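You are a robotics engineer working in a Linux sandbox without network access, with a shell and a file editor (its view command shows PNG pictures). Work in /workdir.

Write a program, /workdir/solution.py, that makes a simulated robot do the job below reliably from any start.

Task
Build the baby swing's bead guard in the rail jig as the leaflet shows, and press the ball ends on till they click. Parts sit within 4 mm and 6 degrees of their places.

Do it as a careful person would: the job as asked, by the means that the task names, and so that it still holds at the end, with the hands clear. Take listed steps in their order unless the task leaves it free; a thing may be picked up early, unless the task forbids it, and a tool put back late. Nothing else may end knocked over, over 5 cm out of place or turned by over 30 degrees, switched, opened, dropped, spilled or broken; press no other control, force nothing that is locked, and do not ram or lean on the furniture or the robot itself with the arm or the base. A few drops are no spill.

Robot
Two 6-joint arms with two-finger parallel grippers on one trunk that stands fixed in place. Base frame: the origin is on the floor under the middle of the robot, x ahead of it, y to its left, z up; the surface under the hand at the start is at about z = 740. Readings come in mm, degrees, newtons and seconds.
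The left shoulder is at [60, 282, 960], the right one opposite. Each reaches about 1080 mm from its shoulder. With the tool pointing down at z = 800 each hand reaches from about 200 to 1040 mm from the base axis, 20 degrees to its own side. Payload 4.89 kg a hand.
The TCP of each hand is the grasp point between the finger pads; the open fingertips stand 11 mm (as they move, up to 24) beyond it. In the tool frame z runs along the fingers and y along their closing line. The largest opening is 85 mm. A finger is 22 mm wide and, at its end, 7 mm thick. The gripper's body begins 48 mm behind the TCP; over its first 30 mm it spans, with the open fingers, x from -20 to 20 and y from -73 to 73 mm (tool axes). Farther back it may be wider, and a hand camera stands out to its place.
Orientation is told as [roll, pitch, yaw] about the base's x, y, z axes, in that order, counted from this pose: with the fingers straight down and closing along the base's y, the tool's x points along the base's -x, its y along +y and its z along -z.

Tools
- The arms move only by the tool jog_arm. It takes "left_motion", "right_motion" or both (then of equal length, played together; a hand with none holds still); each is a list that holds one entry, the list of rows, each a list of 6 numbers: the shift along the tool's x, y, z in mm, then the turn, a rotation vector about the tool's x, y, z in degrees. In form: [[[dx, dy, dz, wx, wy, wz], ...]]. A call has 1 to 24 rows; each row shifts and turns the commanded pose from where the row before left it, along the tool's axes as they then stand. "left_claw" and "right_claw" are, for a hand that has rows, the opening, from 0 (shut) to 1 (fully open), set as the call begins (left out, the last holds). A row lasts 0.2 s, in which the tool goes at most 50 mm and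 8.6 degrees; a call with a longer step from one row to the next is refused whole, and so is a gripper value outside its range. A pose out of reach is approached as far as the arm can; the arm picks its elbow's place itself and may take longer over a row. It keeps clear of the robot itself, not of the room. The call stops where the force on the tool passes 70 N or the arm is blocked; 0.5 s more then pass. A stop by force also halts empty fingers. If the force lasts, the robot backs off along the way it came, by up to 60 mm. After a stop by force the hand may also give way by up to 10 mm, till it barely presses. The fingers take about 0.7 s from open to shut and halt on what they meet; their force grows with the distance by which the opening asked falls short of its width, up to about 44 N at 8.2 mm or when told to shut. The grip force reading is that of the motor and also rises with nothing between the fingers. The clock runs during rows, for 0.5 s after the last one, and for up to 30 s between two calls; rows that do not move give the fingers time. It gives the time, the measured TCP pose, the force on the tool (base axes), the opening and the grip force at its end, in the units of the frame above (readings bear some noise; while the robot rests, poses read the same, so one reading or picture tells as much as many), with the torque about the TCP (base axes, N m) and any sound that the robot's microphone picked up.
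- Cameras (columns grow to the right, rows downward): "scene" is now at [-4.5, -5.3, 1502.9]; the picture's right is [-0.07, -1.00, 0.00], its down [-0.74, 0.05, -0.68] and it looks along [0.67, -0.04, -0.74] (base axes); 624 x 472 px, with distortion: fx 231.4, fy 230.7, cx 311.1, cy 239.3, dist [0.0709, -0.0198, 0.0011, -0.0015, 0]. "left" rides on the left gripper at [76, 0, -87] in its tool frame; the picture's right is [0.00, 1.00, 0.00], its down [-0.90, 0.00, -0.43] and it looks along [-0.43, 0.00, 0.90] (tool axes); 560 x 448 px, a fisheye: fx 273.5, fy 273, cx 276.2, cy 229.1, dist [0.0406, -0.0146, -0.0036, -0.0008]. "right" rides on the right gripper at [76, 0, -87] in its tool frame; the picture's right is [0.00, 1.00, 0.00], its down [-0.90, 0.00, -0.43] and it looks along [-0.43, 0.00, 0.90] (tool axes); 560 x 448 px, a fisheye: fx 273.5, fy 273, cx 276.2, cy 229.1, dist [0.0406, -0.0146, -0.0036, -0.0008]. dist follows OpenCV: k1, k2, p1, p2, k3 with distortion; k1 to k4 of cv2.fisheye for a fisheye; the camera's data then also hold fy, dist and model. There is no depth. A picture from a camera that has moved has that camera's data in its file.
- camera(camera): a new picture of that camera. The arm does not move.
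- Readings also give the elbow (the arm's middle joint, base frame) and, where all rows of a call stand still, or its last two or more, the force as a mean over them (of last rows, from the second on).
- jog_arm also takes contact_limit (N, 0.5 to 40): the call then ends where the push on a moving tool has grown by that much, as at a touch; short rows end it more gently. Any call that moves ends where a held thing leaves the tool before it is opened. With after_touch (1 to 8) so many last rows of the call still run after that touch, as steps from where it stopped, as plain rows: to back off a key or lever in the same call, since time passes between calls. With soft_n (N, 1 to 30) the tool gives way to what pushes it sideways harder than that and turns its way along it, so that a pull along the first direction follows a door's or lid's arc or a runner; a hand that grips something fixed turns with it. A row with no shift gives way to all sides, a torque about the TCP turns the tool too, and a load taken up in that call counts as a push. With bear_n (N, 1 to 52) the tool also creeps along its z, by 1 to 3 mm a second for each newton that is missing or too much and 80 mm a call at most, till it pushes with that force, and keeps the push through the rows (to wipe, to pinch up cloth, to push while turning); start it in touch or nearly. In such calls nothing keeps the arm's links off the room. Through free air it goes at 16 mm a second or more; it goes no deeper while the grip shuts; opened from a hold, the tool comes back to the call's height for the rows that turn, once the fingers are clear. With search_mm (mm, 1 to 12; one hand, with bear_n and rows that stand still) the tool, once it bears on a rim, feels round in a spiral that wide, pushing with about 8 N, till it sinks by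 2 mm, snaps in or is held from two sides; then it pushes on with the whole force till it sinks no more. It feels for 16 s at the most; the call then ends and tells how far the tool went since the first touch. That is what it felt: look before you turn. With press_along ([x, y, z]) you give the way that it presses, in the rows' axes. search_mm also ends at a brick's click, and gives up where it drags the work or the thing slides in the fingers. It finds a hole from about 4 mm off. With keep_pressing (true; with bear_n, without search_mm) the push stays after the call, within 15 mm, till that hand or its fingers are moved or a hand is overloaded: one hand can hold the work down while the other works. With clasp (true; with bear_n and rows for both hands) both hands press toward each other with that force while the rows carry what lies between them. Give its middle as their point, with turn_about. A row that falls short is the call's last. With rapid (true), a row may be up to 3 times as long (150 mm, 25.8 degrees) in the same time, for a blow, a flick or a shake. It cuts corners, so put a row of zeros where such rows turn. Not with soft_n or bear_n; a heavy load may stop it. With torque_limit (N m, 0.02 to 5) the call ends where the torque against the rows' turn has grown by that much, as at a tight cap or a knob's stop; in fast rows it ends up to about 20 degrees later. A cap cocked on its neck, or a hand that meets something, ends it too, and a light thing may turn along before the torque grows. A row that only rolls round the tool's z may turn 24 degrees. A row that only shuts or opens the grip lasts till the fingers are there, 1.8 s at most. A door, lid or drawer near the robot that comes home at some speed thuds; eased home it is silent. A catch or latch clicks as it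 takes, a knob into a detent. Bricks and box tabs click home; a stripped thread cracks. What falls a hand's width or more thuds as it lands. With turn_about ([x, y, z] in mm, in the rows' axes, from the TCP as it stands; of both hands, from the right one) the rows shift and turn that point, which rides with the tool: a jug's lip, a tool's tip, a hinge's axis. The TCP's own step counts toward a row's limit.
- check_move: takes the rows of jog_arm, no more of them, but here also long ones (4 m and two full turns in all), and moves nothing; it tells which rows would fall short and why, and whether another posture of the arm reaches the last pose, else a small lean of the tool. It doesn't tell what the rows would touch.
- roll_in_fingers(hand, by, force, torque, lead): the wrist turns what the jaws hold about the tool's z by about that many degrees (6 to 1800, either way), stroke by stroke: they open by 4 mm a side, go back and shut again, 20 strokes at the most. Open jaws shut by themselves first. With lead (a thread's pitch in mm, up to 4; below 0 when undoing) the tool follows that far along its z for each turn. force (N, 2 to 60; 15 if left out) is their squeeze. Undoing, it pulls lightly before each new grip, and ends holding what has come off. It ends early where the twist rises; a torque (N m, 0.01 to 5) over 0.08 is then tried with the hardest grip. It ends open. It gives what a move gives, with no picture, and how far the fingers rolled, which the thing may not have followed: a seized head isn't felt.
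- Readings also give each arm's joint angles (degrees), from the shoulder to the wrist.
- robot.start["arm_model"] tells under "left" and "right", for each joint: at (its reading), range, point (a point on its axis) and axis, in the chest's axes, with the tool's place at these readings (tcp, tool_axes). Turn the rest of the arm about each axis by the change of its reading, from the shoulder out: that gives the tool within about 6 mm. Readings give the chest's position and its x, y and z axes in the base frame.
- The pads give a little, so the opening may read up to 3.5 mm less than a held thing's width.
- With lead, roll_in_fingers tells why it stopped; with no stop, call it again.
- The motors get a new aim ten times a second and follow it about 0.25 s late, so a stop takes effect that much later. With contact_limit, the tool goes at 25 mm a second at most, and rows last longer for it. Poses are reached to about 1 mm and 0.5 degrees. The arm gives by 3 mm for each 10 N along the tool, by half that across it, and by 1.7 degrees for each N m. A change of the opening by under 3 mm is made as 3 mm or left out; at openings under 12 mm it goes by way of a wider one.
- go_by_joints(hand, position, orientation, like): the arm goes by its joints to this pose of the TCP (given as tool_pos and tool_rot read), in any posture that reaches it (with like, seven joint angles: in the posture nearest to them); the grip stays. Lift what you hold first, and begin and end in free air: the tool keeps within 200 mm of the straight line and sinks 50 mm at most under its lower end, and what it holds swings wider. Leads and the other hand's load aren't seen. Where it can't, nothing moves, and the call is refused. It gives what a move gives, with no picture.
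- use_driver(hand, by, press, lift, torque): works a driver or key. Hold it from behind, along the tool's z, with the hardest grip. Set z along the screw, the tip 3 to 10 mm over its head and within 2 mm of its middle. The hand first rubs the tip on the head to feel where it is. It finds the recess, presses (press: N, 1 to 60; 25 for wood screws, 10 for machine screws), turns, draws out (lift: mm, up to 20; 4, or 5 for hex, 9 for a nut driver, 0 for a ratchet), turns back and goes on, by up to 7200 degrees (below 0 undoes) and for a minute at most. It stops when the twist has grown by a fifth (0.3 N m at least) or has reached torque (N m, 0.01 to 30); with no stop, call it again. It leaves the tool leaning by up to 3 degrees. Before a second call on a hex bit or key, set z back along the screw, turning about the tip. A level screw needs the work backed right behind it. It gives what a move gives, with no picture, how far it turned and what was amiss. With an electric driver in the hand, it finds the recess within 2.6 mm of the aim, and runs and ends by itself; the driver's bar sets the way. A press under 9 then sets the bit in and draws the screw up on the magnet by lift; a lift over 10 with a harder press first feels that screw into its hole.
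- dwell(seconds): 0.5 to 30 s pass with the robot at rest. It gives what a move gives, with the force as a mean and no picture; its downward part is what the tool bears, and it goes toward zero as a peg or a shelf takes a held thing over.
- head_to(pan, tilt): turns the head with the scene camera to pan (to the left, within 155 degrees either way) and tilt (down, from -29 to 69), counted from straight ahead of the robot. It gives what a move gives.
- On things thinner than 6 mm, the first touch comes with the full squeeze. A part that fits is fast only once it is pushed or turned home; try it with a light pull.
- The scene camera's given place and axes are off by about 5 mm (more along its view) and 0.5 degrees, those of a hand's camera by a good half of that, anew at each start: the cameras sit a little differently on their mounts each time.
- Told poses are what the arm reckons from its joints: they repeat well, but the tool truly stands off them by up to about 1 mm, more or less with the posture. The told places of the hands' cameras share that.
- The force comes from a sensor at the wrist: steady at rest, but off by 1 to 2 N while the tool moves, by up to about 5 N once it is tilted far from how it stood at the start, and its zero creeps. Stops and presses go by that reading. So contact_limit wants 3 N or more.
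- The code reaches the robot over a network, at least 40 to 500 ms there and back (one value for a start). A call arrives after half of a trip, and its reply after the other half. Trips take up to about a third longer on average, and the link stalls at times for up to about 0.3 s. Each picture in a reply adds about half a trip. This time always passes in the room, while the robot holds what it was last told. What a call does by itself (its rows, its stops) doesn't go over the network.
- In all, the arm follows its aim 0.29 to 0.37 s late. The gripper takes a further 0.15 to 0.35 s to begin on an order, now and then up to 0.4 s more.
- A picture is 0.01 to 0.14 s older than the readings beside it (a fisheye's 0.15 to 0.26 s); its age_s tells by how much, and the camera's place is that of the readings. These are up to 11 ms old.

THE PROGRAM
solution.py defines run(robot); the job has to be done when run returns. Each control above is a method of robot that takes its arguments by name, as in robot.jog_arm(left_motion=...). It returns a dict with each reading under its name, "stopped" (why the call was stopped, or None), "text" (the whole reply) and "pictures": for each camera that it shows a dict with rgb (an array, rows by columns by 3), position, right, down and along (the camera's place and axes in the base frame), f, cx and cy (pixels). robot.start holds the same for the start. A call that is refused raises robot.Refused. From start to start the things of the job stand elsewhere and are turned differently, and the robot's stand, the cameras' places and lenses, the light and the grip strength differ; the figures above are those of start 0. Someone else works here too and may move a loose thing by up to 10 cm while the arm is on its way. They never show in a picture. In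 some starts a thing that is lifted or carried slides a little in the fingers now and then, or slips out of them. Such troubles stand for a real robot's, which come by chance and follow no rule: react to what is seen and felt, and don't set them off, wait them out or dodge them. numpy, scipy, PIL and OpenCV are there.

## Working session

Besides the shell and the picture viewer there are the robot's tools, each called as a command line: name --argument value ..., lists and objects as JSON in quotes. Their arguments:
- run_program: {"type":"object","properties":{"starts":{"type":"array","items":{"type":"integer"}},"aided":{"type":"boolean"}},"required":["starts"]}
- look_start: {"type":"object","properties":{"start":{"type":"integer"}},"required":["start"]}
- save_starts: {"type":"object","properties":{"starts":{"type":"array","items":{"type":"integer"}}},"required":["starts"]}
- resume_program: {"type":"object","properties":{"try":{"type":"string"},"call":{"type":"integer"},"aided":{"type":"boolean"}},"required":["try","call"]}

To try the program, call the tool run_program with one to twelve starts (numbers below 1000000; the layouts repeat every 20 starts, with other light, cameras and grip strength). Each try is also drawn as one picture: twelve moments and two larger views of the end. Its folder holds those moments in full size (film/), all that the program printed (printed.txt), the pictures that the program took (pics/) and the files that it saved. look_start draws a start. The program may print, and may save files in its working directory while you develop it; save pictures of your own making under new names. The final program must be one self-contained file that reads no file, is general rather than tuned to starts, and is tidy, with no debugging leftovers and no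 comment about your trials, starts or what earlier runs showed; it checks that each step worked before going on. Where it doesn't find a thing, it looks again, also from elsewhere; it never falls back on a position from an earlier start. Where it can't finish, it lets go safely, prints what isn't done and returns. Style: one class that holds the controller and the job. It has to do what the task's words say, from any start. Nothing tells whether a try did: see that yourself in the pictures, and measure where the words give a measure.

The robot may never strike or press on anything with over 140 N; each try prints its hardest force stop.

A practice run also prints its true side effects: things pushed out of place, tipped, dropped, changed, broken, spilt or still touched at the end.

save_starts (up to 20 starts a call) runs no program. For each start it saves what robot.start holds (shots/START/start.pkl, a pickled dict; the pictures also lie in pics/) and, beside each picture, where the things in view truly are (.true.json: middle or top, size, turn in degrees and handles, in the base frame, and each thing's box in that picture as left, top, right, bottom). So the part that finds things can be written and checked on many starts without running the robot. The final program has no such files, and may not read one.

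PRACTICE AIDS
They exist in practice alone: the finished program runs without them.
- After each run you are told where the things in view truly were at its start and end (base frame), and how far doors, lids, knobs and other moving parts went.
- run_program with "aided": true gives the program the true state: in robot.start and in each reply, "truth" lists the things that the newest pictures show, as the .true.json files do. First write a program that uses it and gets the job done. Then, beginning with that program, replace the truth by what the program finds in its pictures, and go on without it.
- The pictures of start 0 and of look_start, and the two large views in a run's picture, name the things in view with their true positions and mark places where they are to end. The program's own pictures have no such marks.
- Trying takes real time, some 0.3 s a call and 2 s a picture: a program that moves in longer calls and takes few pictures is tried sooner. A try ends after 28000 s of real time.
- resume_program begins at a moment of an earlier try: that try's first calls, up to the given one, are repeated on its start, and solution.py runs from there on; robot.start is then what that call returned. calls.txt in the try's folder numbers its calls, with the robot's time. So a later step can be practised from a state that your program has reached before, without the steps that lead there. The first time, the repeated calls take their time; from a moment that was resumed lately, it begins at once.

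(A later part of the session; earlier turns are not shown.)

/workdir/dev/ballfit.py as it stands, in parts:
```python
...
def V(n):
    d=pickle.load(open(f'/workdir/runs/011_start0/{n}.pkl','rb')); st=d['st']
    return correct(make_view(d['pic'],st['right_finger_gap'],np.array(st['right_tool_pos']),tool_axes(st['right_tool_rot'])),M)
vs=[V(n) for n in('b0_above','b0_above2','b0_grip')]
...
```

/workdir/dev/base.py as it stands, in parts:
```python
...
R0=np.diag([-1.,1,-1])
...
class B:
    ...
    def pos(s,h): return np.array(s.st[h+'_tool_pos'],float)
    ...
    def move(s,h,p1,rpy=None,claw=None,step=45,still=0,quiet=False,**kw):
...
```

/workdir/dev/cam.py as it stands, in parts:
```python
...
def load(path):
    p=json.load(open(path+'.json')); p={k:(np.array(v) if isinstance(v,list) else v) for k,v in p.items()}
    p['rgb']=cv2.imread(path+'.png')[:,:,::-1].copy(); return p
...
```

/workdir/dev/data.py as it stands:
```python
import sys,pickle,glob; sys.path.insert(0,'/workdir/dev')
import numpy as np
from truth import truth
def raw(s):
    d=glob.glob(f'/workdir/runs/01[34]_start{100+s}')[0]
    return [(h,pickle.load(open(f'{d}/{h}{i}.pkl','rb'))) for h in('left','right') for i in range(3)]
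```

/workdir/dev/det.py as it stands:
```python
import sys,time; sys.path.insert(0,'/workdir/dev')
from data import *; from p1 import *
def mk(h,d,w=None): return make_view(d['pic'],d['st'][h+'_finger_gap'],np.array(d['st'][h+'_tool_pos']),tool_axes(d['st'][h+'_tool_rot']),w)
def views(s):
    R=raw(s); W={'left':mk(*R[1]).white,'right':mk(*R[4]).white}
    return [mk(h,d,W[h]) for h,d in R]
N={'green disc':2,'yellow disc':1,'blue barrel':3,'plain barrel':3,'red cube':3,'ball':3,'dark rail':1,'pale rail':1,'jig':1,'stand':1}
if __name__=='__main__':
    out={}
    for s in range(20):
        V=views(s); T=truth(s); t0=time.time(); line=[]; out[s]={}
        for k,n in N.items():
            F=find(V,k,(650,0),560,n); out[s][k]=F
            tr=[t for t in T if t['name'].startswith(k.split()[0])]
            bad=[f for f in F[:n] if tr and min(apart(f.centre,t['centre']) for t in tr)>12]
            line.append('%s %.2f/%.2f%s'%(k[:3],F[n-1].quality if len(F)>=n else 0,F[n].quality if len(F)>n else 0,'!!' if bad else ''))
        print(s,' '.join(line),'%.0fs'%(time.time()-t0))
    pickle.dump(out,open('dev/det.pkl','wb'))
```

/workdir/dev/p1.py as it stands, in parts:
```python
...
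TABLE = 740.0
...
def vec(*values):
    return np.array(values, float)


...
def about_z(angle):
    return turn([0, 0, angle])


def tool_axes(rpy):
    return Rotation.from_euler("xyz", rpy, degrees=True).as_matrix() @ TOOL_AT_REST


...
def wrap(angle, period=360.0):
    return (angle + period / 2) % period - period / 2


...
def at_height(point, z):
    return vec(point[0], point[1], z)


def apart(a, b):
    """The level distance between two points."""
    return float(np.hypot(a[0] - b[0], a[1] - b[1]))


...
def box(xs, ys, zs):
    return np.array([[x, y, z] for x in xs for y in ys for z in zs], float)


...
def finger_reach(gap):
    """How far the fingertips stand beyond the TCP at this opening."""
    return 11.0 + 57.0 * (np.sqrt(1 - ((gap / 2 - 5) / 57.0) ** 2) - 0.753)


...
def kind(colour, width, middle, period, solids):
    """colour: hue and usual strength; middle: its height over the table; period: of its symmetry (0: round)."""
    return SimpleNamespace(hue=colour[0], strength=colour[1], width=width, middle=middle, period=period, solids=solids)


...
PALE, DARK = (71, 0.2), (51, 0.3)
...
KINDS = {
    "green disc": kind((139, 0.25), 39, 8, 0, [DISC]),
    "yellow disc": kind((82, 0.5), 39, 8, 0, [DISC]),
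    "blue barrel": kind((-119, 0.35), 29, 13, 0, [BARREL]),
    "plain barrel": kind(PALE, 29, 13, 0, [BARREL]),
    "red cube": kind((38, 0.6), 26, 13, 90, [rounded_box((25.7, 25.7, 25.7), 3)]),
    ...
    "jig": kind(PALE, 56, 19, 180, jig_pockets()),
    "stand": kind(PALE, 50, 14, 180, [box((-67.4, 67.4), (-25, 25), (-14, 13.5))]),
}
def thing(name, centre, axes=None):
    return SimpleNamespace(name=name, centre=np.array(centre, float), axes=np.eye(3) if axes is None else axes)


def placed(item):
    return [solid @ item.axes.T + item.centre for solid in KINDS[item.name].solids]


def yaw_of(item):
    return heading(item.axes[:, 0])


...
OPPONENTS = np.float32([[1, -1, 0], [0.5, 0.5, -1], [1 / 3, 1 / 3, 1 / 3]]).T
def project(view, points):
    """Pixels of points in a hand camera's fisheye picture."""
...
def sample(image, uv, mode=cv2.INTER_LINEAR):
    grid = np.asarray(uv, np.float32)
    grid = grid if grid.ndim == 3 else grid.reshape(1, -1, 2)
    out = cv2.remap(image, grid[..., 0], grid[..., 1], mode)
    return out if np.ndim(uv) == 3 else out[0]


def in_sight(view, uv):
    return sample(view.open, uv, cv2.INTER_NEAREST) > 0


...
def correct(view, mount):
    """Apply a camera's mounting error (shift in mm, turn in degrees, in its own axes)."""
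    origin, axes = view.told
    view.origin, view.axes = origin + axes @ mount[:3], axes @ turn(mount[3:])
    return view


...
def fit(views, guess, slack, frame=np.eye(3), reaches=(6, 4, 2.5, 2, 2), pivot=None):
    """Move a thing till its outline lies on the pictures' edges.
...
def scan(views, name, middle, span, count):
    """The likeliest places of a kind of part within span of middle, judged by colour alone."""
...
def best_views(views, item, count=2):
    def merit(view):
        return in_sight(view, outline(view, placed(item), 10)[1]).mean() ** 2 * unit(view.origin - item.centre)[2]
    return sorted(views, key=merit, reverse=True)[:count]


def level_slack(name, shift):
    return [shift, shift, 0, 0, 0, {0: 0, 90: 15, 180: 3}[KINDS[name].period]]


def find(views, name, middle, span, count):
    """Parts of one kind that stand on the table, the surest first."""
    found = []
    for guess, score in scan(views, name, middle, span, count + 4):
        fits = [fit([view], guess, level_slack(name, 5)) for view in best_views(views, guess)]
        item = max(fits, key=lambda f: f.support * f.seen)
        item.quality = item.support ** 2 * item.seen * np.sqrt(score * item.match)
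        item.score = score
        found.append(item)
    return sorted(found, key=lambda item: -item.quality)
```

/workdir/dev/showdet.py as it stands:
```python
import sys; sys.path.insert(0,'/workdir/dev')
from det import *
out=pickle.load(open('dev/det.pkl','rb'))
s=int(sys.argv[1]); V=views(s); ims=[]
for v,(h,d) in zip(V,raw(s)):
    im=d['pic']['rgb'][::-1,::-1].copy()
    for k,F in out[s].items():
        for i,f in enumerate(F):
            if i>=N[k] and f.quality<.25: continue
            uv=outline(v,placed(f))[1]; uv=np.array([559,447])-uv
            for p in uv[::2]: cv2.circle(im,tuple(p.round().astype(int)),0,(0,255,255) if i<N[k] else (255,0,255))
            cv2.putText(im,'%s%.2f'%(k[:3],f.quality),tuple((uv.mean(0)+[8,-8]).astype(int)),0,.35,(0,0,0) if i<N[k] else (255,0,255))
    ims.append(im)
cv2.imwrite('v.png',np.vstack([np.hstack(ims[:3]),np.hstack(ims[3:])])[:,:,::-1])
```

View /workdir/v.png

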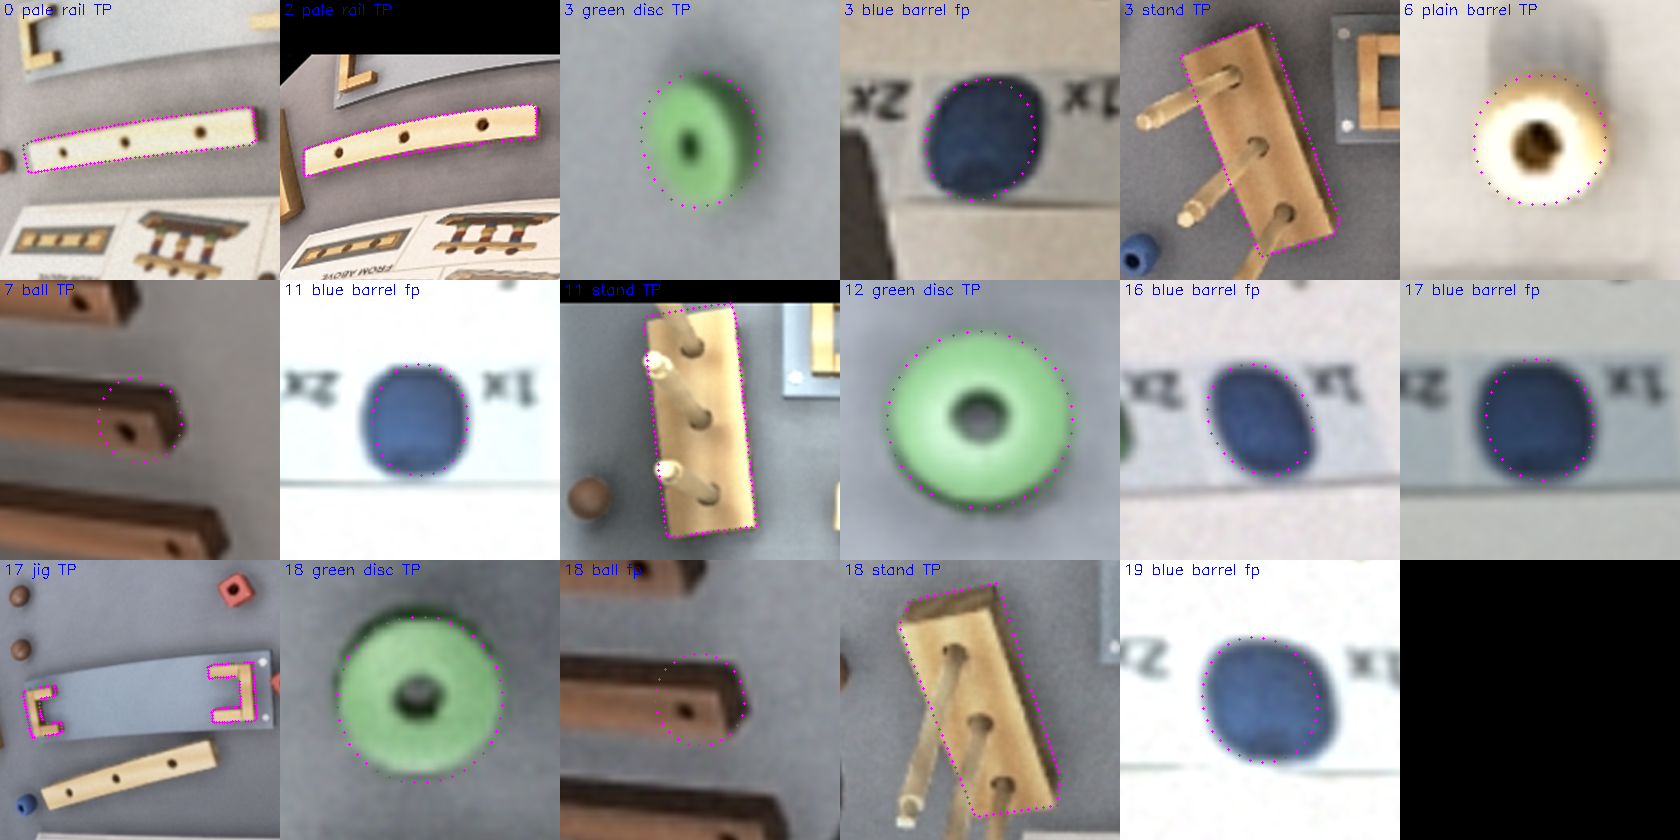

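```bash
cd /workdir; python dev/showdet.py 7; python - <<'EOF'
import cv2
im=cv2.imread('/workdir/v.png'); cv2.imwrite('/workdir/v.png',im[448:])
EOF
```

```text
(no output)
```

View /workdir/v.png

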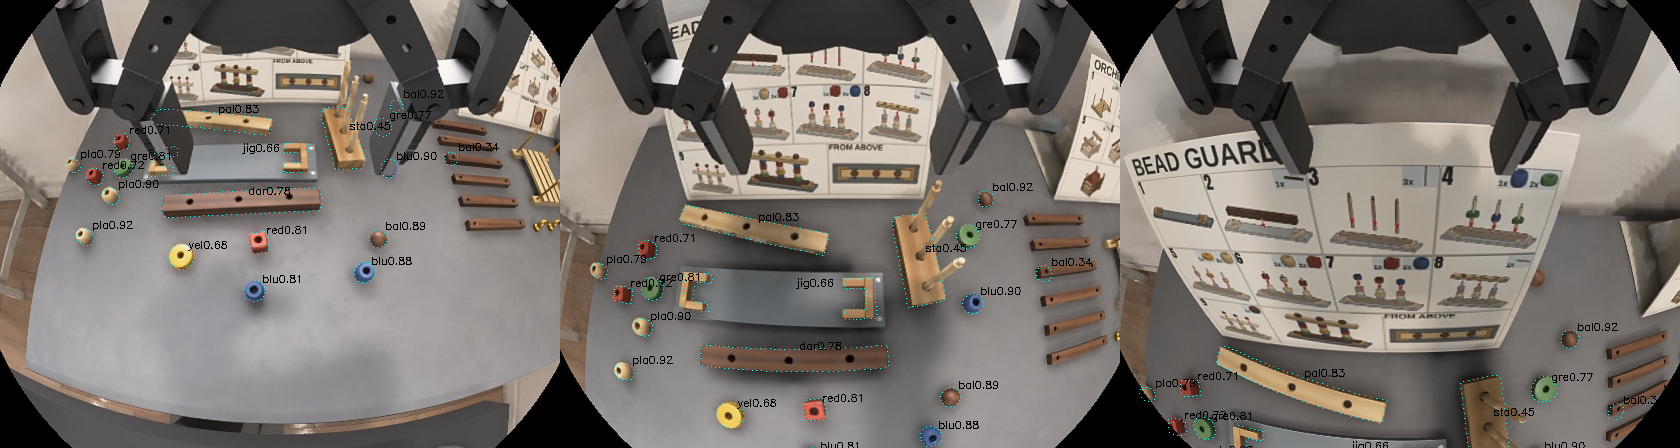

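```bash
cd /workdir; python - <<'EOF'
import sys; sys.path.insert(0,'/workdir/dev')
from det import *
out=pickle.load(open('dev/det.pkl','rb')); ims=[]; pts=[]
for s in range(20):
    J=out[s]['jig'][0]; a=wrap(yaw_of(J)-90,180); A=about_z(a); V=views(s)
    Y,S=np.meshgrid(np.arange(300,-700,-2.5),np.arange(350,-30,-2.5))
    P=at_height(J.centre,740)+np.dstack([170+S*.5,Y,S*.866])@A.T
    acc=0;w=1e-6
    for v in (V[1],V[2],V[4],V[5]):
        uv=project(v,P); k=in_sight(v,uv)[...,None]*1.; acc=acc+k*sample(v.colour@np.linalg.inv(OPPONENTS),uv); w=w+k
    im=np.clip(acc/w,0,255).astype(np.uint8).copy()
    for y in(210,-210,-450): cv2.line(im,(int((300-y)/2.5),0),(int((300-y)/2.5),200),(255,0,0))
    for q in(0,306): cv2.line(im,(0,int((350-q)/2.5)),(400,int((350-q)/2.5)),(255,0,0))
    cv2.putText(im,'%d %.0f'%(s,a),(3,14),0,.5,(0,0,255)); ims.append(im)
    for k,F in out[s].items():
        for f in F[:N[k]]:
            q=((f.centre-J.centre)@A)[:2]
            if k not in('jig','stand','pale rail','dark rail') and q[0]>150: pts.append((s,k[:3],*q.round().astype(int).tolist()))
cv2.imwrite('v.png',np.vstack([np.hstack(ims[i:i+4]) for i in range(0,20,4)])[:,:,::-1])
print(pts)
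print([ (out[s]['jig'][0].centre[:2].round().astype(int).tolist()) for s in range(20)])
EOF
```

```text
[(1, 'pla', 188, 247), (1, 'bal', 214, -326), (2, 'red', 178, 339), (2, 'bal', 185, -338), (2, 'bal', 308, -325), (3, 'red', 157, 336), (3, 'bal', 193, -369), (4, 'blu', 262, -284), (4, 'bal', 195, -381), (5, 'blu', 225, -310), (5, 'red', 194, 250), (5, 'bal', 164, -347), (6, 'blu', 266, -348), (6, 'pla', 152, 322), (6, 'red', 212, 290), (7, 'bal', 164, -350), (8, 'bal', 245, -323), (9, 'blu', 242, -295), (9, 'blu', 182, -268), (9, 'red', 252, 269), (10, 'gre', 237, 308), (12, 'blu', 161, -358), (12, 'pla', 170, 281), (12, 'bal', 208, -283), (13, 'yel', 186, 314), (13, 'bal', 217, -305), (15, 'blu', 256, -336), (15, 'pla', 166, 295), (15, 'bal', 188, -304), (16, 'yel', 181, 314), (16, 'bal', 167, -354), (16, 'bal', 159, -263), (17, 'gre', 157, -381), (17, 'pla', 282, 302), (18, 'red', 166, 252), (19, 'blu', 163, -332), (19, 'bal', 212, -388)]
[[752, -24], [597, 79], [602, 78], [596, -120], [702, 29], [650, 80], [748, 78], [601, -121], [598, 27], [747, -21], [697, 31], [651, -70], [601, 30], [650, 36], [698, -68], [601, -21], [601, 28], [598, -19], [754, -70], [598, -69]]
```

View /workdir/v.png

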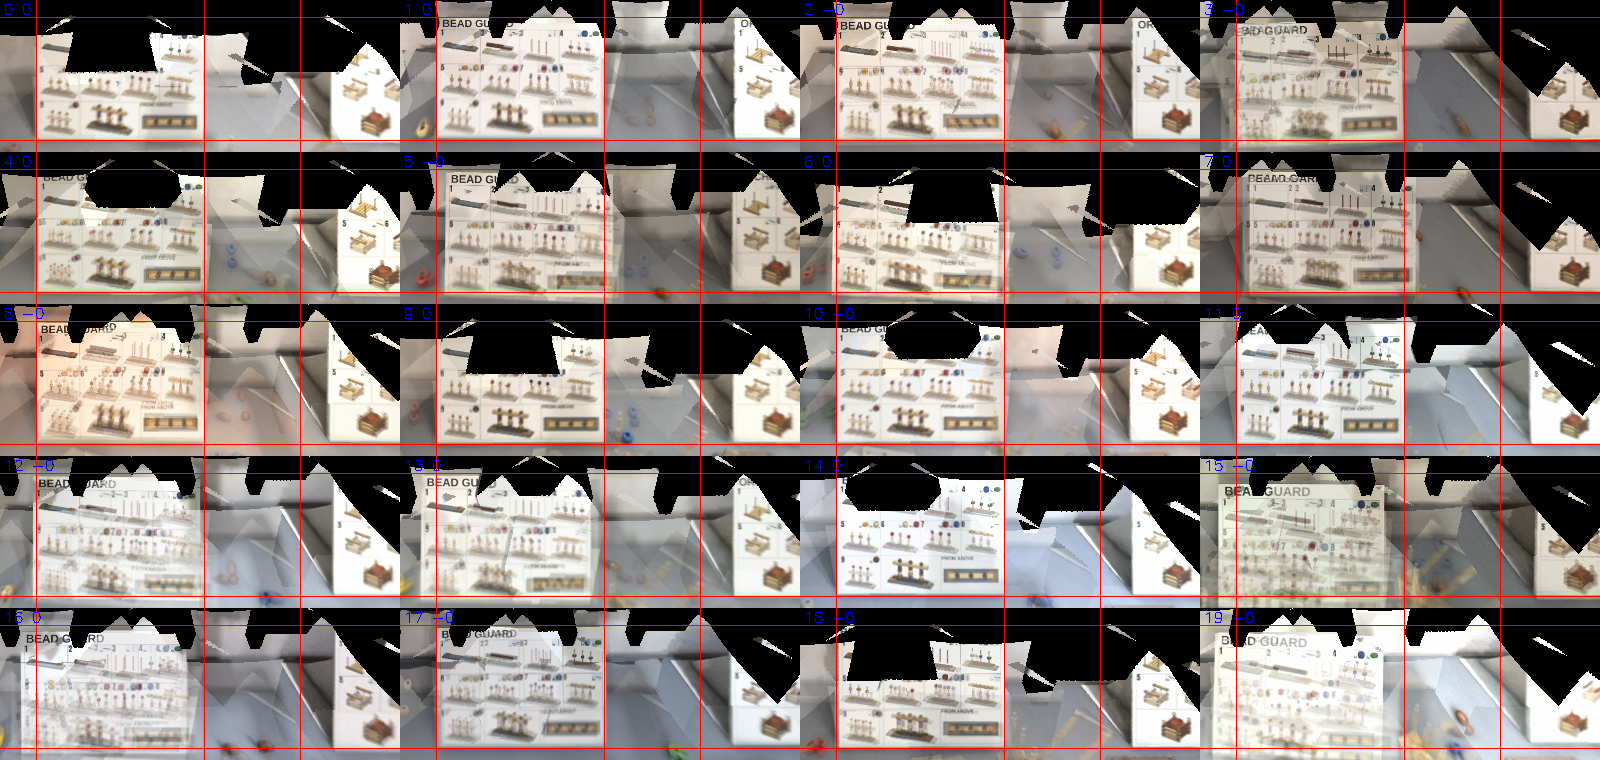

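```bash
cd /workdir; python - <<'EOF'
import sys; sys.path.insert(0,'/workdir/dev')
from det import *
ims=[]
for f in ('runs/012_start0/b0_held.pkl','runs/012_start0/b0_done.pkl','runs/013_start100/right1.pkl'):
    d=pickle.load(open(f,'rb')); v=mk('right',d,np.zeros(3)); correct(v,np.array([1.5,0.35,1.3,-.14,-.17,.15]))
    Y,Z=np.meshgrid(np.arange(0,100,.25),np.arange(-70,35,.25))
    P=v.tcp+np.dstack([np.full_like(Y,11),Y,Z])@v.tool.T
    im=np.clip(sample(d['pic']['rgb'].astype(np.float32),project(v,P))*1.8,0,255).astype(np.uint8)
    for y in range(0,100,10): cv2.line(im,(y*4,0),(y*4,420),(0,255,0)); cv2.putText(im,str(y),(y*4+2,415),0,.35,(255,0,0))
    for z in range(-70,35,10): cv2.line(im,(0,(z+70)*4),(400,(z+70)*4),(0,255,0)); cv2.putText(im,str(z),(372,(z+70)*4-2),0,.35,(255,0,0))
    cv2.putText(im,'gap %.0f'%d['st']['right_finger_gap'],(3,14),0,.5,(255,255,0)); ims.append(im[:,:,::-1])
import glob
f=cv2.imread(sorted(glob.glob('runs/012_start0/film/*'))[-1]); print(f.shape)
ims.append(cv2.resize(f,(int(f.shape[1]*420/f.shape[0]),420)))
cv2.imwrite('v.png',np.hstack(ims))
EOF
```

```text
(400, 640, 3)
```

View /workdir/v.png

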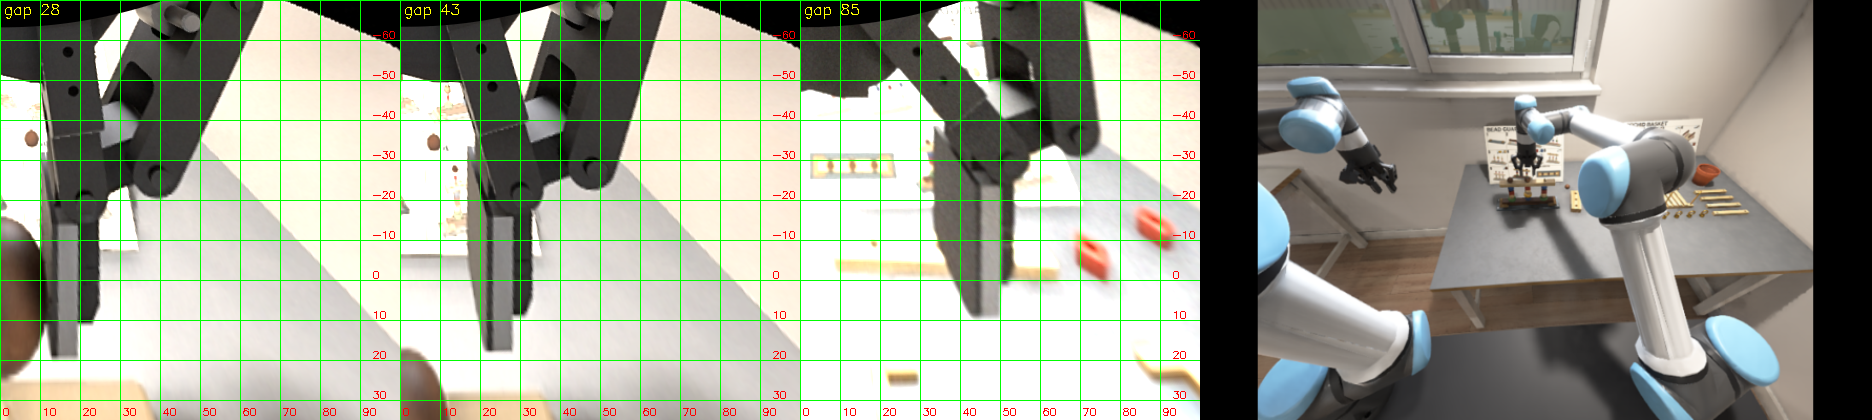

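```bash
cd /workdir; python - <<'EOF'
s=open('dev/p1.py').read()
s=s.replace('''    "stand": kind(''','''    "plate": kind(PALE, 74, 19, 180, [box((-156, 156), (-38, 38), (-19, -7))]),
    "leaflet": kind(PALE, 420, 0, 360, [box((s / 2, 297 - s / 2), (-212, 212), (0, s * 0.866 + 13)) for s in range(0, 297, 15)]),
    "stand": kind(''')
s=s[:s.index('def find(views')]+'''def find(views, name, middle, span, count):
    """Parts of one kind that stand on the table, the surest first."""
    found = []
    for guess, score in scan(views, name, middle, span, count + 4):
        fits = [fit([view], guess, level_slack(name, 5)) for view in best_views(views, guess)]
        item = max(fits, key=lambda f: f.support * f.seen)
        item.quality = item.support ** 2 * item.seen * np.sqrt(score * item.match)
        item.score = score
        found.append(item)
    return sorted(found, key=lambda item: -item.quality)


def find_leaflet(views, jig):
    """The leaflet leans behind the jig: it is where the paper is brighter than the table along its lower rim."""
    slope, axes = vec(0.5, 0, 0.866), about_z(wrap(yaw_of(jig) - 90, 180))
    foot = box([0], range(-195, 200, 30), [0])
    sides = [(s * slope + vec(0, 210 * side, 0), vec(0, 7 * side, 0)) for s in range(20, 150, 20) for side in (-1, 1)]
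    inner = np.vstack([foot + 8 * slope, [point - out for point, out in sides]])
    outer = np.vstack([foot - vec(7, 0, 0), [point + out for point, out in sides]])
    places = at_height(jig.centre, TABLE) + box(range(100, 280, 4), range(-120, 121, 4), [0]) @ axes.T
    total = 0.0
    for view in views:
        a, b = (project(view, places[:, None] + rim @ axes.T) for rim in (inner, outer))
        contrast = np.log((sample(view.colour, a)[..., 2] + 10) / (sample(view.colour, b)[..., 2] + 10))
        total = total + (np.clip(contrast, -0.3, 0.3) * in_sight(view, a) * in_sight(view, b)).sum(1)
    return thing("leaflet", places[total.argmax()], axes)


def hide(view, item):
    """Leave the pixels that show this thing out of the search."""
    ends = np.vstack(placed(item))
    uv = project(view, np.vstack([ends + share * (ends[::-1] - ends) for share in (0, 0.25, 0.5)]))
    cv2.fillConvexPoly(view.trust, cv2.convexHull(np.int32(uv)), 0)


# ---------------------------------------------------------------- room for the gripper

def rim_points(item):
    """Points round the upper rims of a thing."""
    points = []
    for solid in placed(item):
        ring = cv2.convexHull(np.float32(solid[:, :2]))[:, 0]
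        for a, b in zip(ring, np.roll(ring, -1, 0)):
            points += [at_height(p, solid[:, 2].max()) for p in np.linspace(a, b, int(apart(a, b) / 5) + 1, False)]
    return np.array(points)


def clearance(points, tcp, yaw, gap):
    """The level distance that the gripper keeps from these points on its way straight down to tcp."""
    x, y, z = ((points - tcp) @ tool_axes([0, 0, yaw])).T
    tip, least = finger_reach(gap), 1000.0
    pads, ribs, links = (0, 11, gap / 2 + 7, tip), (0, 8, gap / 2 + 13, tip - 8), (0, 20, gap / 2 + 38, -17)
    body, wrist, camera = (0, 25, 73, -45), (0, 45, 73, -75), (50, 50, 30, -62)
    for middle, half_x, half_y, lowest in (pads, ribs, links, body, wrist, camera):
        high = z < lowest + 4
        dx, dy = np.abs(x[high] - middle) - half_x, np.abs(y[high]) - half_y
        distance = np.hypot(np.maximum(dx, 0), np.maximum(dy, 0)) + np.minimum(np.maximum(dx, dy), 0)
        least = distance.min(initial=least)
    return least
'''
open('dev/p1.py','w').write(s)
EOF
cat > dev/clear.py <<'EOF'
import sys; sys.path.insert(0,'/workdir/dev')
from det import *
out=pickle.load(open('dev/det.pkl','rb')); ims=[]
for s in range(20):
    J=out[s]['jig'][0]; V=views(s); L=find_leaflet(V,J)
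    T=[f for k,F in out[s].items() for f in F[:N[k]]]; S=out[s]['stand'][0]
    sp=[thing('spindle',at_height(S.centre+S.axes[:,0]*d,821.5)) for d in(-45,0,45)]
    fixed=[L,thing('plate',J.centre,J.axes)]
    built=[thing('spindle',at_height(J.centre+J.axes[:,0]*d,830.5)) for d in(-80,0,80)]
    line=[]
    for t in T+sp:
        if t.name in('jig','stand'): continue
        K=KINDS[t.name]
        obs=[o for o in T+fixed if o is not t]
        if t.name=='dark rail': obs+=sp
        elif t.name=='spindle': obs+=[o for o in sp if o is not t]
        else: obs+=built+([thing('pale rail',at_height(J.centre,882),J.axes)] if t.name=='ball' else [])
        P=np.vstack([rim_points(o) for o in obs]); z=868 if t.name=='spindle' else 767
        yaws=[y for y in (np.arange(-120,121,10) if not K.period else yaw_of(t)+np.arange(-4,5)*K.period) if abs(y)<=125]
        c=[clearance(P,at_height(t.centre,z),y,K.width+14) for y in yaws]
        if max(c)<12: line.append('%s%s %.0f@%.0f'%(t.name[:3],(t.centre-J.centre)[:2].round().astype(int),max(c),yaws[int(np.argmax(c))]))
    print(s,(L.centre-J.centre)[:2].round(),(S.centre-J.centre)[:2].round(),*line)
    v=V[4]; im=np.clip(v.colour@np.linalg.inv(OPPONENTS),0,255).astype(np.uint8).copy(); hide(v,L); im[v.trust==0]//=2
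    ims.append(cv2.resize(im[::-1,::-1],(336,269)))
cv2.imwrite('v.png',np.vstack([np.hstack(ims[i:i+5]) for i in range(0,20,5)])[:,:,::-1])
EOF
python dev/clear.py
```

```text
0 [168.   4.] [ -10. -241.] dar[-77  44] 4@-93
1 [176.   4.] [  -1. -217.] pla[188 247] 4@-50 pal[80 41] 0@-92
2 [168.  -5.] [  80. -257.] pal[ 89 -71] 11@-91
3 [160.   8.] [  36. -203.]
4 [168.   1.] [  74. -220.]
5 [160. -28.] [  40. -236.] red[194 250] 12@-40 red[-67  11] 11@-5 dar[-120   -2] 4@-89
6 [156.   9.] [  32. -247.] pla[ 54 105] -1@-10 dar[-80 -24] 8@-91 pal[119  11] -1@-89
7 [164. -24.] [  57. -209.]
8 [176.  -4.] [ -27. -233.] red[-88 124] 8@-87 dar[-80 -37] 7@-86
9 [172.   0.] [  55. -230.] red[252 269] -12@-58
10 [172.  -5.] [  82. -207.] dar[-96 -43] 12@-92
11 [172.   1.] [  55. -206.] blu[ 54 -84] -5@30
12 [160.   3.] [  -6. -223.]
13 [160.  32.] [  86. -237.]
14 [172.   0.] [  -9. -225.]
15 [140.  40.] [ 137. -229.] pla[166 295] 5@-60 pal[92 80] 10@-94
16 [156.  37.] [   7. -204.] pal[120 -67] -1@-92
17 [172.  -4.] [ -23. -267.] red[-13 175] -4@-55 pal[ 90 -40] 9@-78
18 [168.  -5.] [  67. -224.] red[-58 208] 9@42 dar[-83  50] 9@-95 pal[95 54] 11@-81
19 [144.  56.] [ 125. -236.] pal[87 64] 9@-92
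```

View /workdir/v.png

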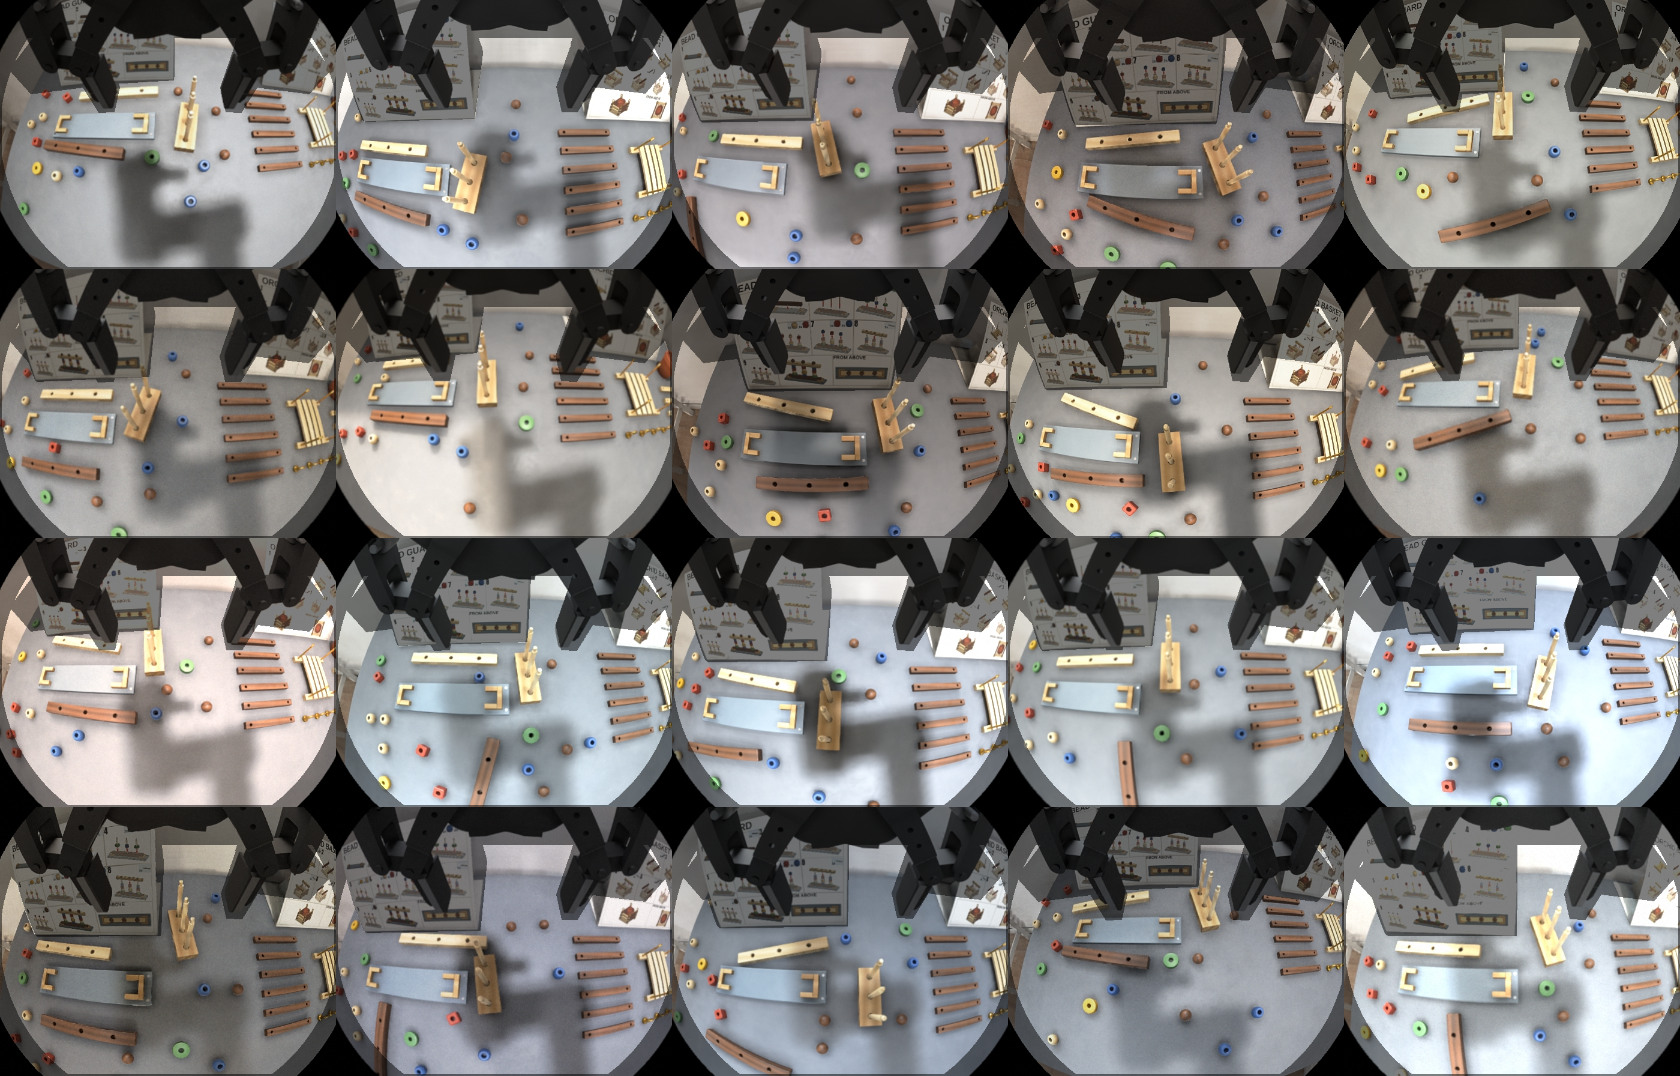

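```bash
cd /workdir; python - <<'EOF'
import cv2,glob,numpy as np,pickle
f=cv2.imread('runs/012_start0/film.png'); print(f.shape)
cv2.imwrite('v.png',f[-f.shape[0]*2//5:])
st=pickle.load(open('shots/0/start.pkl','rb'))
for h in('left','right'):
    m=st['arm_model'][h]
    print(h,type(m))
    for j in (m['joints'] if isinstance(m,dict) and 'joints' in m else m): print(j)
print(st.keys())
EOF
cat dev/base.py > solution.py; cat >> solution.py <<'EOF'
def run(robot):
    b=B(robot)
    for h,sg in (('left',1),('right',-1)):
        b.move(h,[500,sg*480,1050],(0,0,0),quiet=True)
    first=True
    for h,sg in (('left',1),('right',-1)):
        for x,y in ((1000,280),(1030,280),(1060,280),(980,420),(750,-150),(900,-150),(250,0),(250,300),(200,300),(400,-200)):
            line=[]
            for z in (767,830,965,1050):
                p=np.array([x,sg*y,z])-b.pos(h)
                o=robot.check_move(**{h+'_motion':[[[*map(float,R0.T@p),0,0,0]]]})
                line.append(o['text'][:60].replace('\n',' '))
                if first or (x==1060 and z==965 and sg==1): print({k:v for k,v in o.items()}); first=False
            print(h,x,y,[l[:22] for l in line])
EOF
```

```text
(1000, 1280, 3)
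left <class 'dict'>
at
range
point
axis
slides
tcp
tool_axes
right <class 'dict'>
at
range
point
axis
slides
tcp
tool_axes
dict_keys(['stopped', 'text', 't', 'left_tool_pos', 'left_tool_rot', 'left_ft_force', 'left_moment', 'left_finger_gap', 'left_finger_force', 'left_joint angles', 'left_elbow', 'right_tool_pos', 'right_tool_rot', 'right_ft_force', 'right_moment', 'right_finger_gap', 'right_finger_force', 'right_joint angles', 'right_elbow', 'chest position', 'chest axes', 'head pan, tilt', 'pictures', 'arm_model'])
```

View /workdir/v.png

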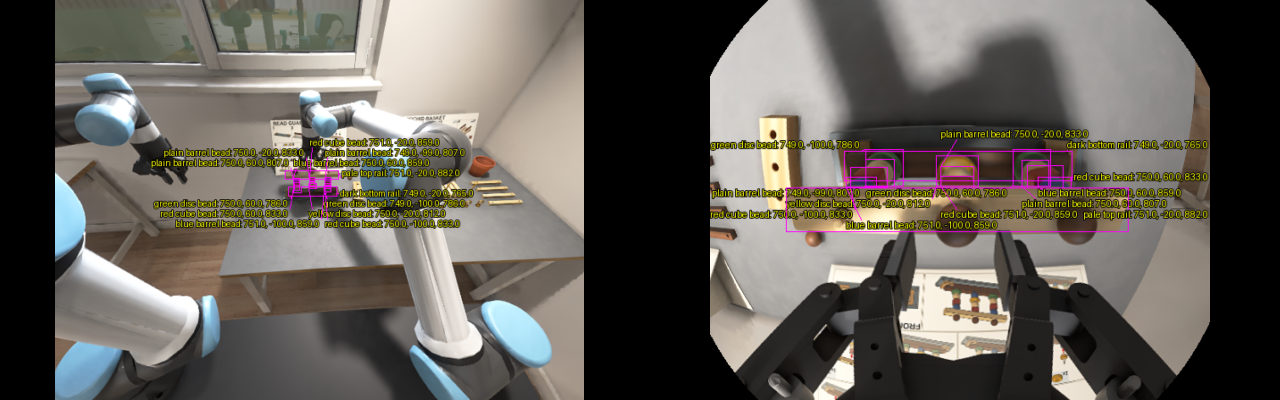

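run_program --starts '[6]'

```text
start 6: the program ran to its end; ended at 12 s after 82 calls; force stops 0; side effects: none; picture: runs/015_start6/film.png
truly, at the start (base frame, mm): dark bottom rail middle [669.0, 58.0, 753.0], turned -91.0 degrees; green disc bead middle [665.0, -270.0, 748.0], turned 153.0 degrees; blue barrel bead middle [1014.0, -267.0, 753.0], turned 63.0 degrees; green disc bead middle [819.0, 357.0, 748.0], turned -43.0 degrees; plain barrel bead middle [600.0, 161.0, 753.0], turned 109.0 degrees; yellow disc bead middle [506.0, 346.0, 748.0], turned -23.0 degrees; plain barrel bead middle [903.0, 404.0, 753.0], turned 30.0 degrees; red cube bead middle [965.0, 372.0, 753.0], turned -169.0 degrees; plain barrel bead middle [805.0, 185.0, 753.0], turned 14.0 degrees; red cube bead middle [598.0, 330.0, 753.0], turned -64.0 degrees; blue barrel bead middle [591.0, -120.0, 753.0], turned -148.0 degrees; red cube bead middle [615.0, 231.0, 753.0], turned 51.0 degrees; blue barrel bead middle [617.0, -43.0, 753.0], turned 168.0 degrees; pale top rail middle [865.0, 87.0, 750.0], turned -88.0 degrees; guard spindle middle [733.0, -172.0, 821.0], turned -87.0 degrees; guard spindle middle [778.0, -169.0, 821.0], turned -87.0 degrees
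truly, at the end (base frame, mm): dark bottom rail middle [669.0, 58.0, 753.0], turned -91.0 degrees; green disc bead middle [665.0, -270.0, 748.0], turned 153.0 degrees; blue barrel bead middle [1014.0, -267.0, 753.0], turned 63.0 degrees; green disc bead middle [819.0, 357.0, 748.0], turned -43.0 degrees; plain barrel bead middle [600.0, 161.0, 753.0], turned 109.0 degrees; yellow disc bead middle [506.0, 346.0, 748.0], turned -23.0 degrees; plain barrel bead middle [903.0, 404.0, 753.0], turned 30.0 degrees; red cube bead middle [965.0, 372.0, 753.0], turned -169.0 degrees; plain barrel bead middle [805.0, 185.0, 753.0], turned 14.0 degrees; red cube bead middle [598.0, 330.0, 753.0], turned -64.0 degrees; blue barrel bead middle [591.0, -120.0, 753.0], turned -148.0 degrees; red cube bead middle [615.0, 231.0, 753.0], turned 51.0 degrees; blue barrel bead middle [617.0, -43.0, 753.0], turned 168.0 degrees; pale top rail middle [865.0, 87.0, 750.0], turned -88.0 degrees; guard spindle middle [733.0, -172.0, 821.0], turned -87.0 degrees; guard spindle middle [778.0, -169.0, 821.0], turned -87.0 degrees
]
{'stopped': None, 'text': 'left hand would fall short: row 1 (row 1: joint 3 at its end (1 is at the shoulder); short by 129.0 mm and 0.0 degrees; no clear posture reaches the last pose from here)', 'left hand would fall short': 'row 1 (row 1: joint 3 at its end (1 is at the shoulder); short by 129.0 mm and 0.0 degrees; no clear posture reaches the last pose from here)', 'pictures': {}}
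left 1060 280 ['left hand would fall s', 'left hand would fall s', 'left hand would fall s', 'left hand would fall s']
left 980 420 ['every row is in reach', 'every row is in reach', 'left hand would fall s', 'left hand would fall s']
left 750 -150 ['every row is in reach', 'every row is in reach', 'left hand would fall s', 'left hand would fall s']
left 900 -150 ['left hand would fall s', 'left hand would fall s', 'left hand would fall s', 'left hand would fall s']
left 250 0 ['every row is in reach', 'every row is in reach', 'every row is in reach', 'every row is in reach']
left 250 300 ['left hand would fall s', 'left hand would fall s', 'every row is in reach', 'every row is in reach']
left 200 300 ['left hand would fall s', 'left hand would fall s', 'every row is in reach', 'every row is in reach']
left 400 -200 ['every row is in reach', 'every row is in reach', 'every row is in reach', 'every row is in reach']
right 1000 280 ['right hand would fall ', 'right hand would fall ', 'right hand would fall ', 'right hand would fall ']
right 1030 280 ['right hand would fall ', 'right hand would fall ', 'right hand would fall ', 'right hand would fall ']
right 1060 280 ['right hand would fall ', 'right hand would fall ', 'right hand would fall ', 'right hand would fall ']
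right 980 420 ['every row is in reach', 'every row is in reach', 'right hand would fall ', 'right hand would fall ']
right 750 -150 ['every row is in reach', 'every row is in reach', 'right hand would fall ', 'right hand would fall ']
right 900 -150 ['right hand would fall ', 'right hand would fall ', 'right hand would fall ', 'right hand would fall ']
right 250 0 ['every row is in reach', 'every row is in reach', 'every row is in reach', 'every row is in reach']
right 250 300 ['right hand would fall ', 'right hand would fall ', 'every row is in reach', 'every row is in reach']
right 200 300 ['right hand would fall ', 'right hand would fall ', 'every row is in reach', 'every row is in reach']
right 400 -200 ['every row is in reach', 'every row is in reach', 'every row is in reach', 'every row is in reach']
```

```bash
cd /workdir; head -5 runs/015_start6/printed.txt | cut -c1-420; python - <<'EOF'
import pickle,numpy as np
st=pickle.load(open('shots/0/start.pkl','rb'))
for h in('left','right'):
    print(h)
    for k,v in st['arm_model'][h].items(): print(' ',k,np.round(np.array(v,float),3).tolist())
print(st['chest position'],st['chest axes'],st['left_joint angles'],st['right_joint angles'])
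EOF
```

```text
{'stopped': None, 'text': 'left hand would fall short: row 1 (row 1: joint 3 at its end (1 is at the shoulder); short by 29.0 mm and 0.0 degrees; no clear posture reaches the last pose from here; it does with the tool turned by [0.0, -30.0, 0.0] degrees about the base axes)', 'left hand would fall short': 'row 1 (row 1: joint 3 at its end (1 is at the shoulder); short by 29.0 mm and 0.0 degrees; no clear posture reac
left 1000 280 ['left hand would fall s', 'left hand would fall s', 'left hand would fall s', 'left hand would fall s']
left 1030 280 ['left hand would fall s', 'left hand would fall s', 'left hand would fall s', 'left hand would fall s']
{'stopped': None, 'text': 'left hand would fall short: row 1 (row 1: joint 3 at its end (1 is at the shoulder); short by 129.0 mm and 0.0 degrees; no clear posture reaches the last pose from here)', 'left hand would fall short': 'row 1 (row 1: joint 3 at its end (1 is at the shoulder); short by 129.0 mm and 0.0 degrees; no clear posture reaches the last pose from here)', 'pictures': {}}
left 1060 280 ['left hand would fall s', 'left hand would fall s', 'left hand would fall s', 'left hand would fall s']
left
  at [-0.06, 23.06, 0.0, 84.7, 107.84, 90.0, -0.08]
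  range [[-170.0, 170.0], [-95.0, 112.0], [0.0, 0.0], [2.0, 164.0], [-66.0, 273.0], [-170.0, 170.0], [-175.0, 175.0]]
  point [[60.0, 420.0, 0.0], [60.2, 282.0, 0.0], [60.2, 282.0, 0.0], [226.5, 413.2, 391.0], [599.8, 413.6, 271.5], [599.9, 286.6, 271.5], [700.1, 286.7, 171.6]]
  axis [[0.0, 0.0, -1.0], [-0.001, 1.0, 0.0], [0.0, 0.0, 0.0], [-0.001, 1.0, 0.0], [0.001, -1.0, 0.0], [1.0, 0.001, 0.002], [-0.002, 0.0, 1.0]]
  slides [0.0, 0.0, 0.0, 0.0, 0.0, 0.0, 0.0]
  tcp [700.3, 286.7, 29.6]
  tool_axes [[-1.0, 0.0, -0.002], [0.0, 1.0, 0.0], [0.002, 0.0, -1.0]]
right
  at [3.75, 18.73, 0.0, 88.68, 107.38, 90.01, 3.73]
  range [[-170.0, 170.0], [-95.0, 112.0], [0.0, 0.0], [2.0, 164.0], [-66.0, 273.0], [-170.0, 170.0], [-175.0, 175.0]]
  point [[60.0, -420.0, 0.0], [51.0, -282.3, 0.0], [51.0, -282.3, 0.0], [195.7, -404.1, 402.5], [569.0, -379.6, 285.2], [560.6, -252.9, 285.2], [660.4, -246.4, 185.1]]
  axis [[0.0, 0.0, 1.0], [-0.065, 0.998, 0.0], [0.0, 0.0, 0.0], [-0.065, 0.998, 0.0], [0.065, -0.998, 0.0], [-0.998, -0.065, 0.001], [-0.001, -0.0, -1.0]]
  slides [0.0, 0.0, 0.0, 0.0, 0.0, 0.0, 0.0]
  tcp [660.3, -246.4, 43.1]
  tool_axes [[-1.0, -0.0, 0.001], [-0.0, 1.0, -0.0], [-0.001, -0.0, -1.0]]
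[0.0, -0.1, 960.0] [[1.0, 0.0, 0.0], [0.0, 1.0, 0.0], [0.0, 0.0, 1.0]] [-0.1, 23.1, 0.0, 84.7, 107.8, 90.0, -0.1] [3.7, 18.7, 0.0, 88.7, 107.4, 90.0, 3.7]
```

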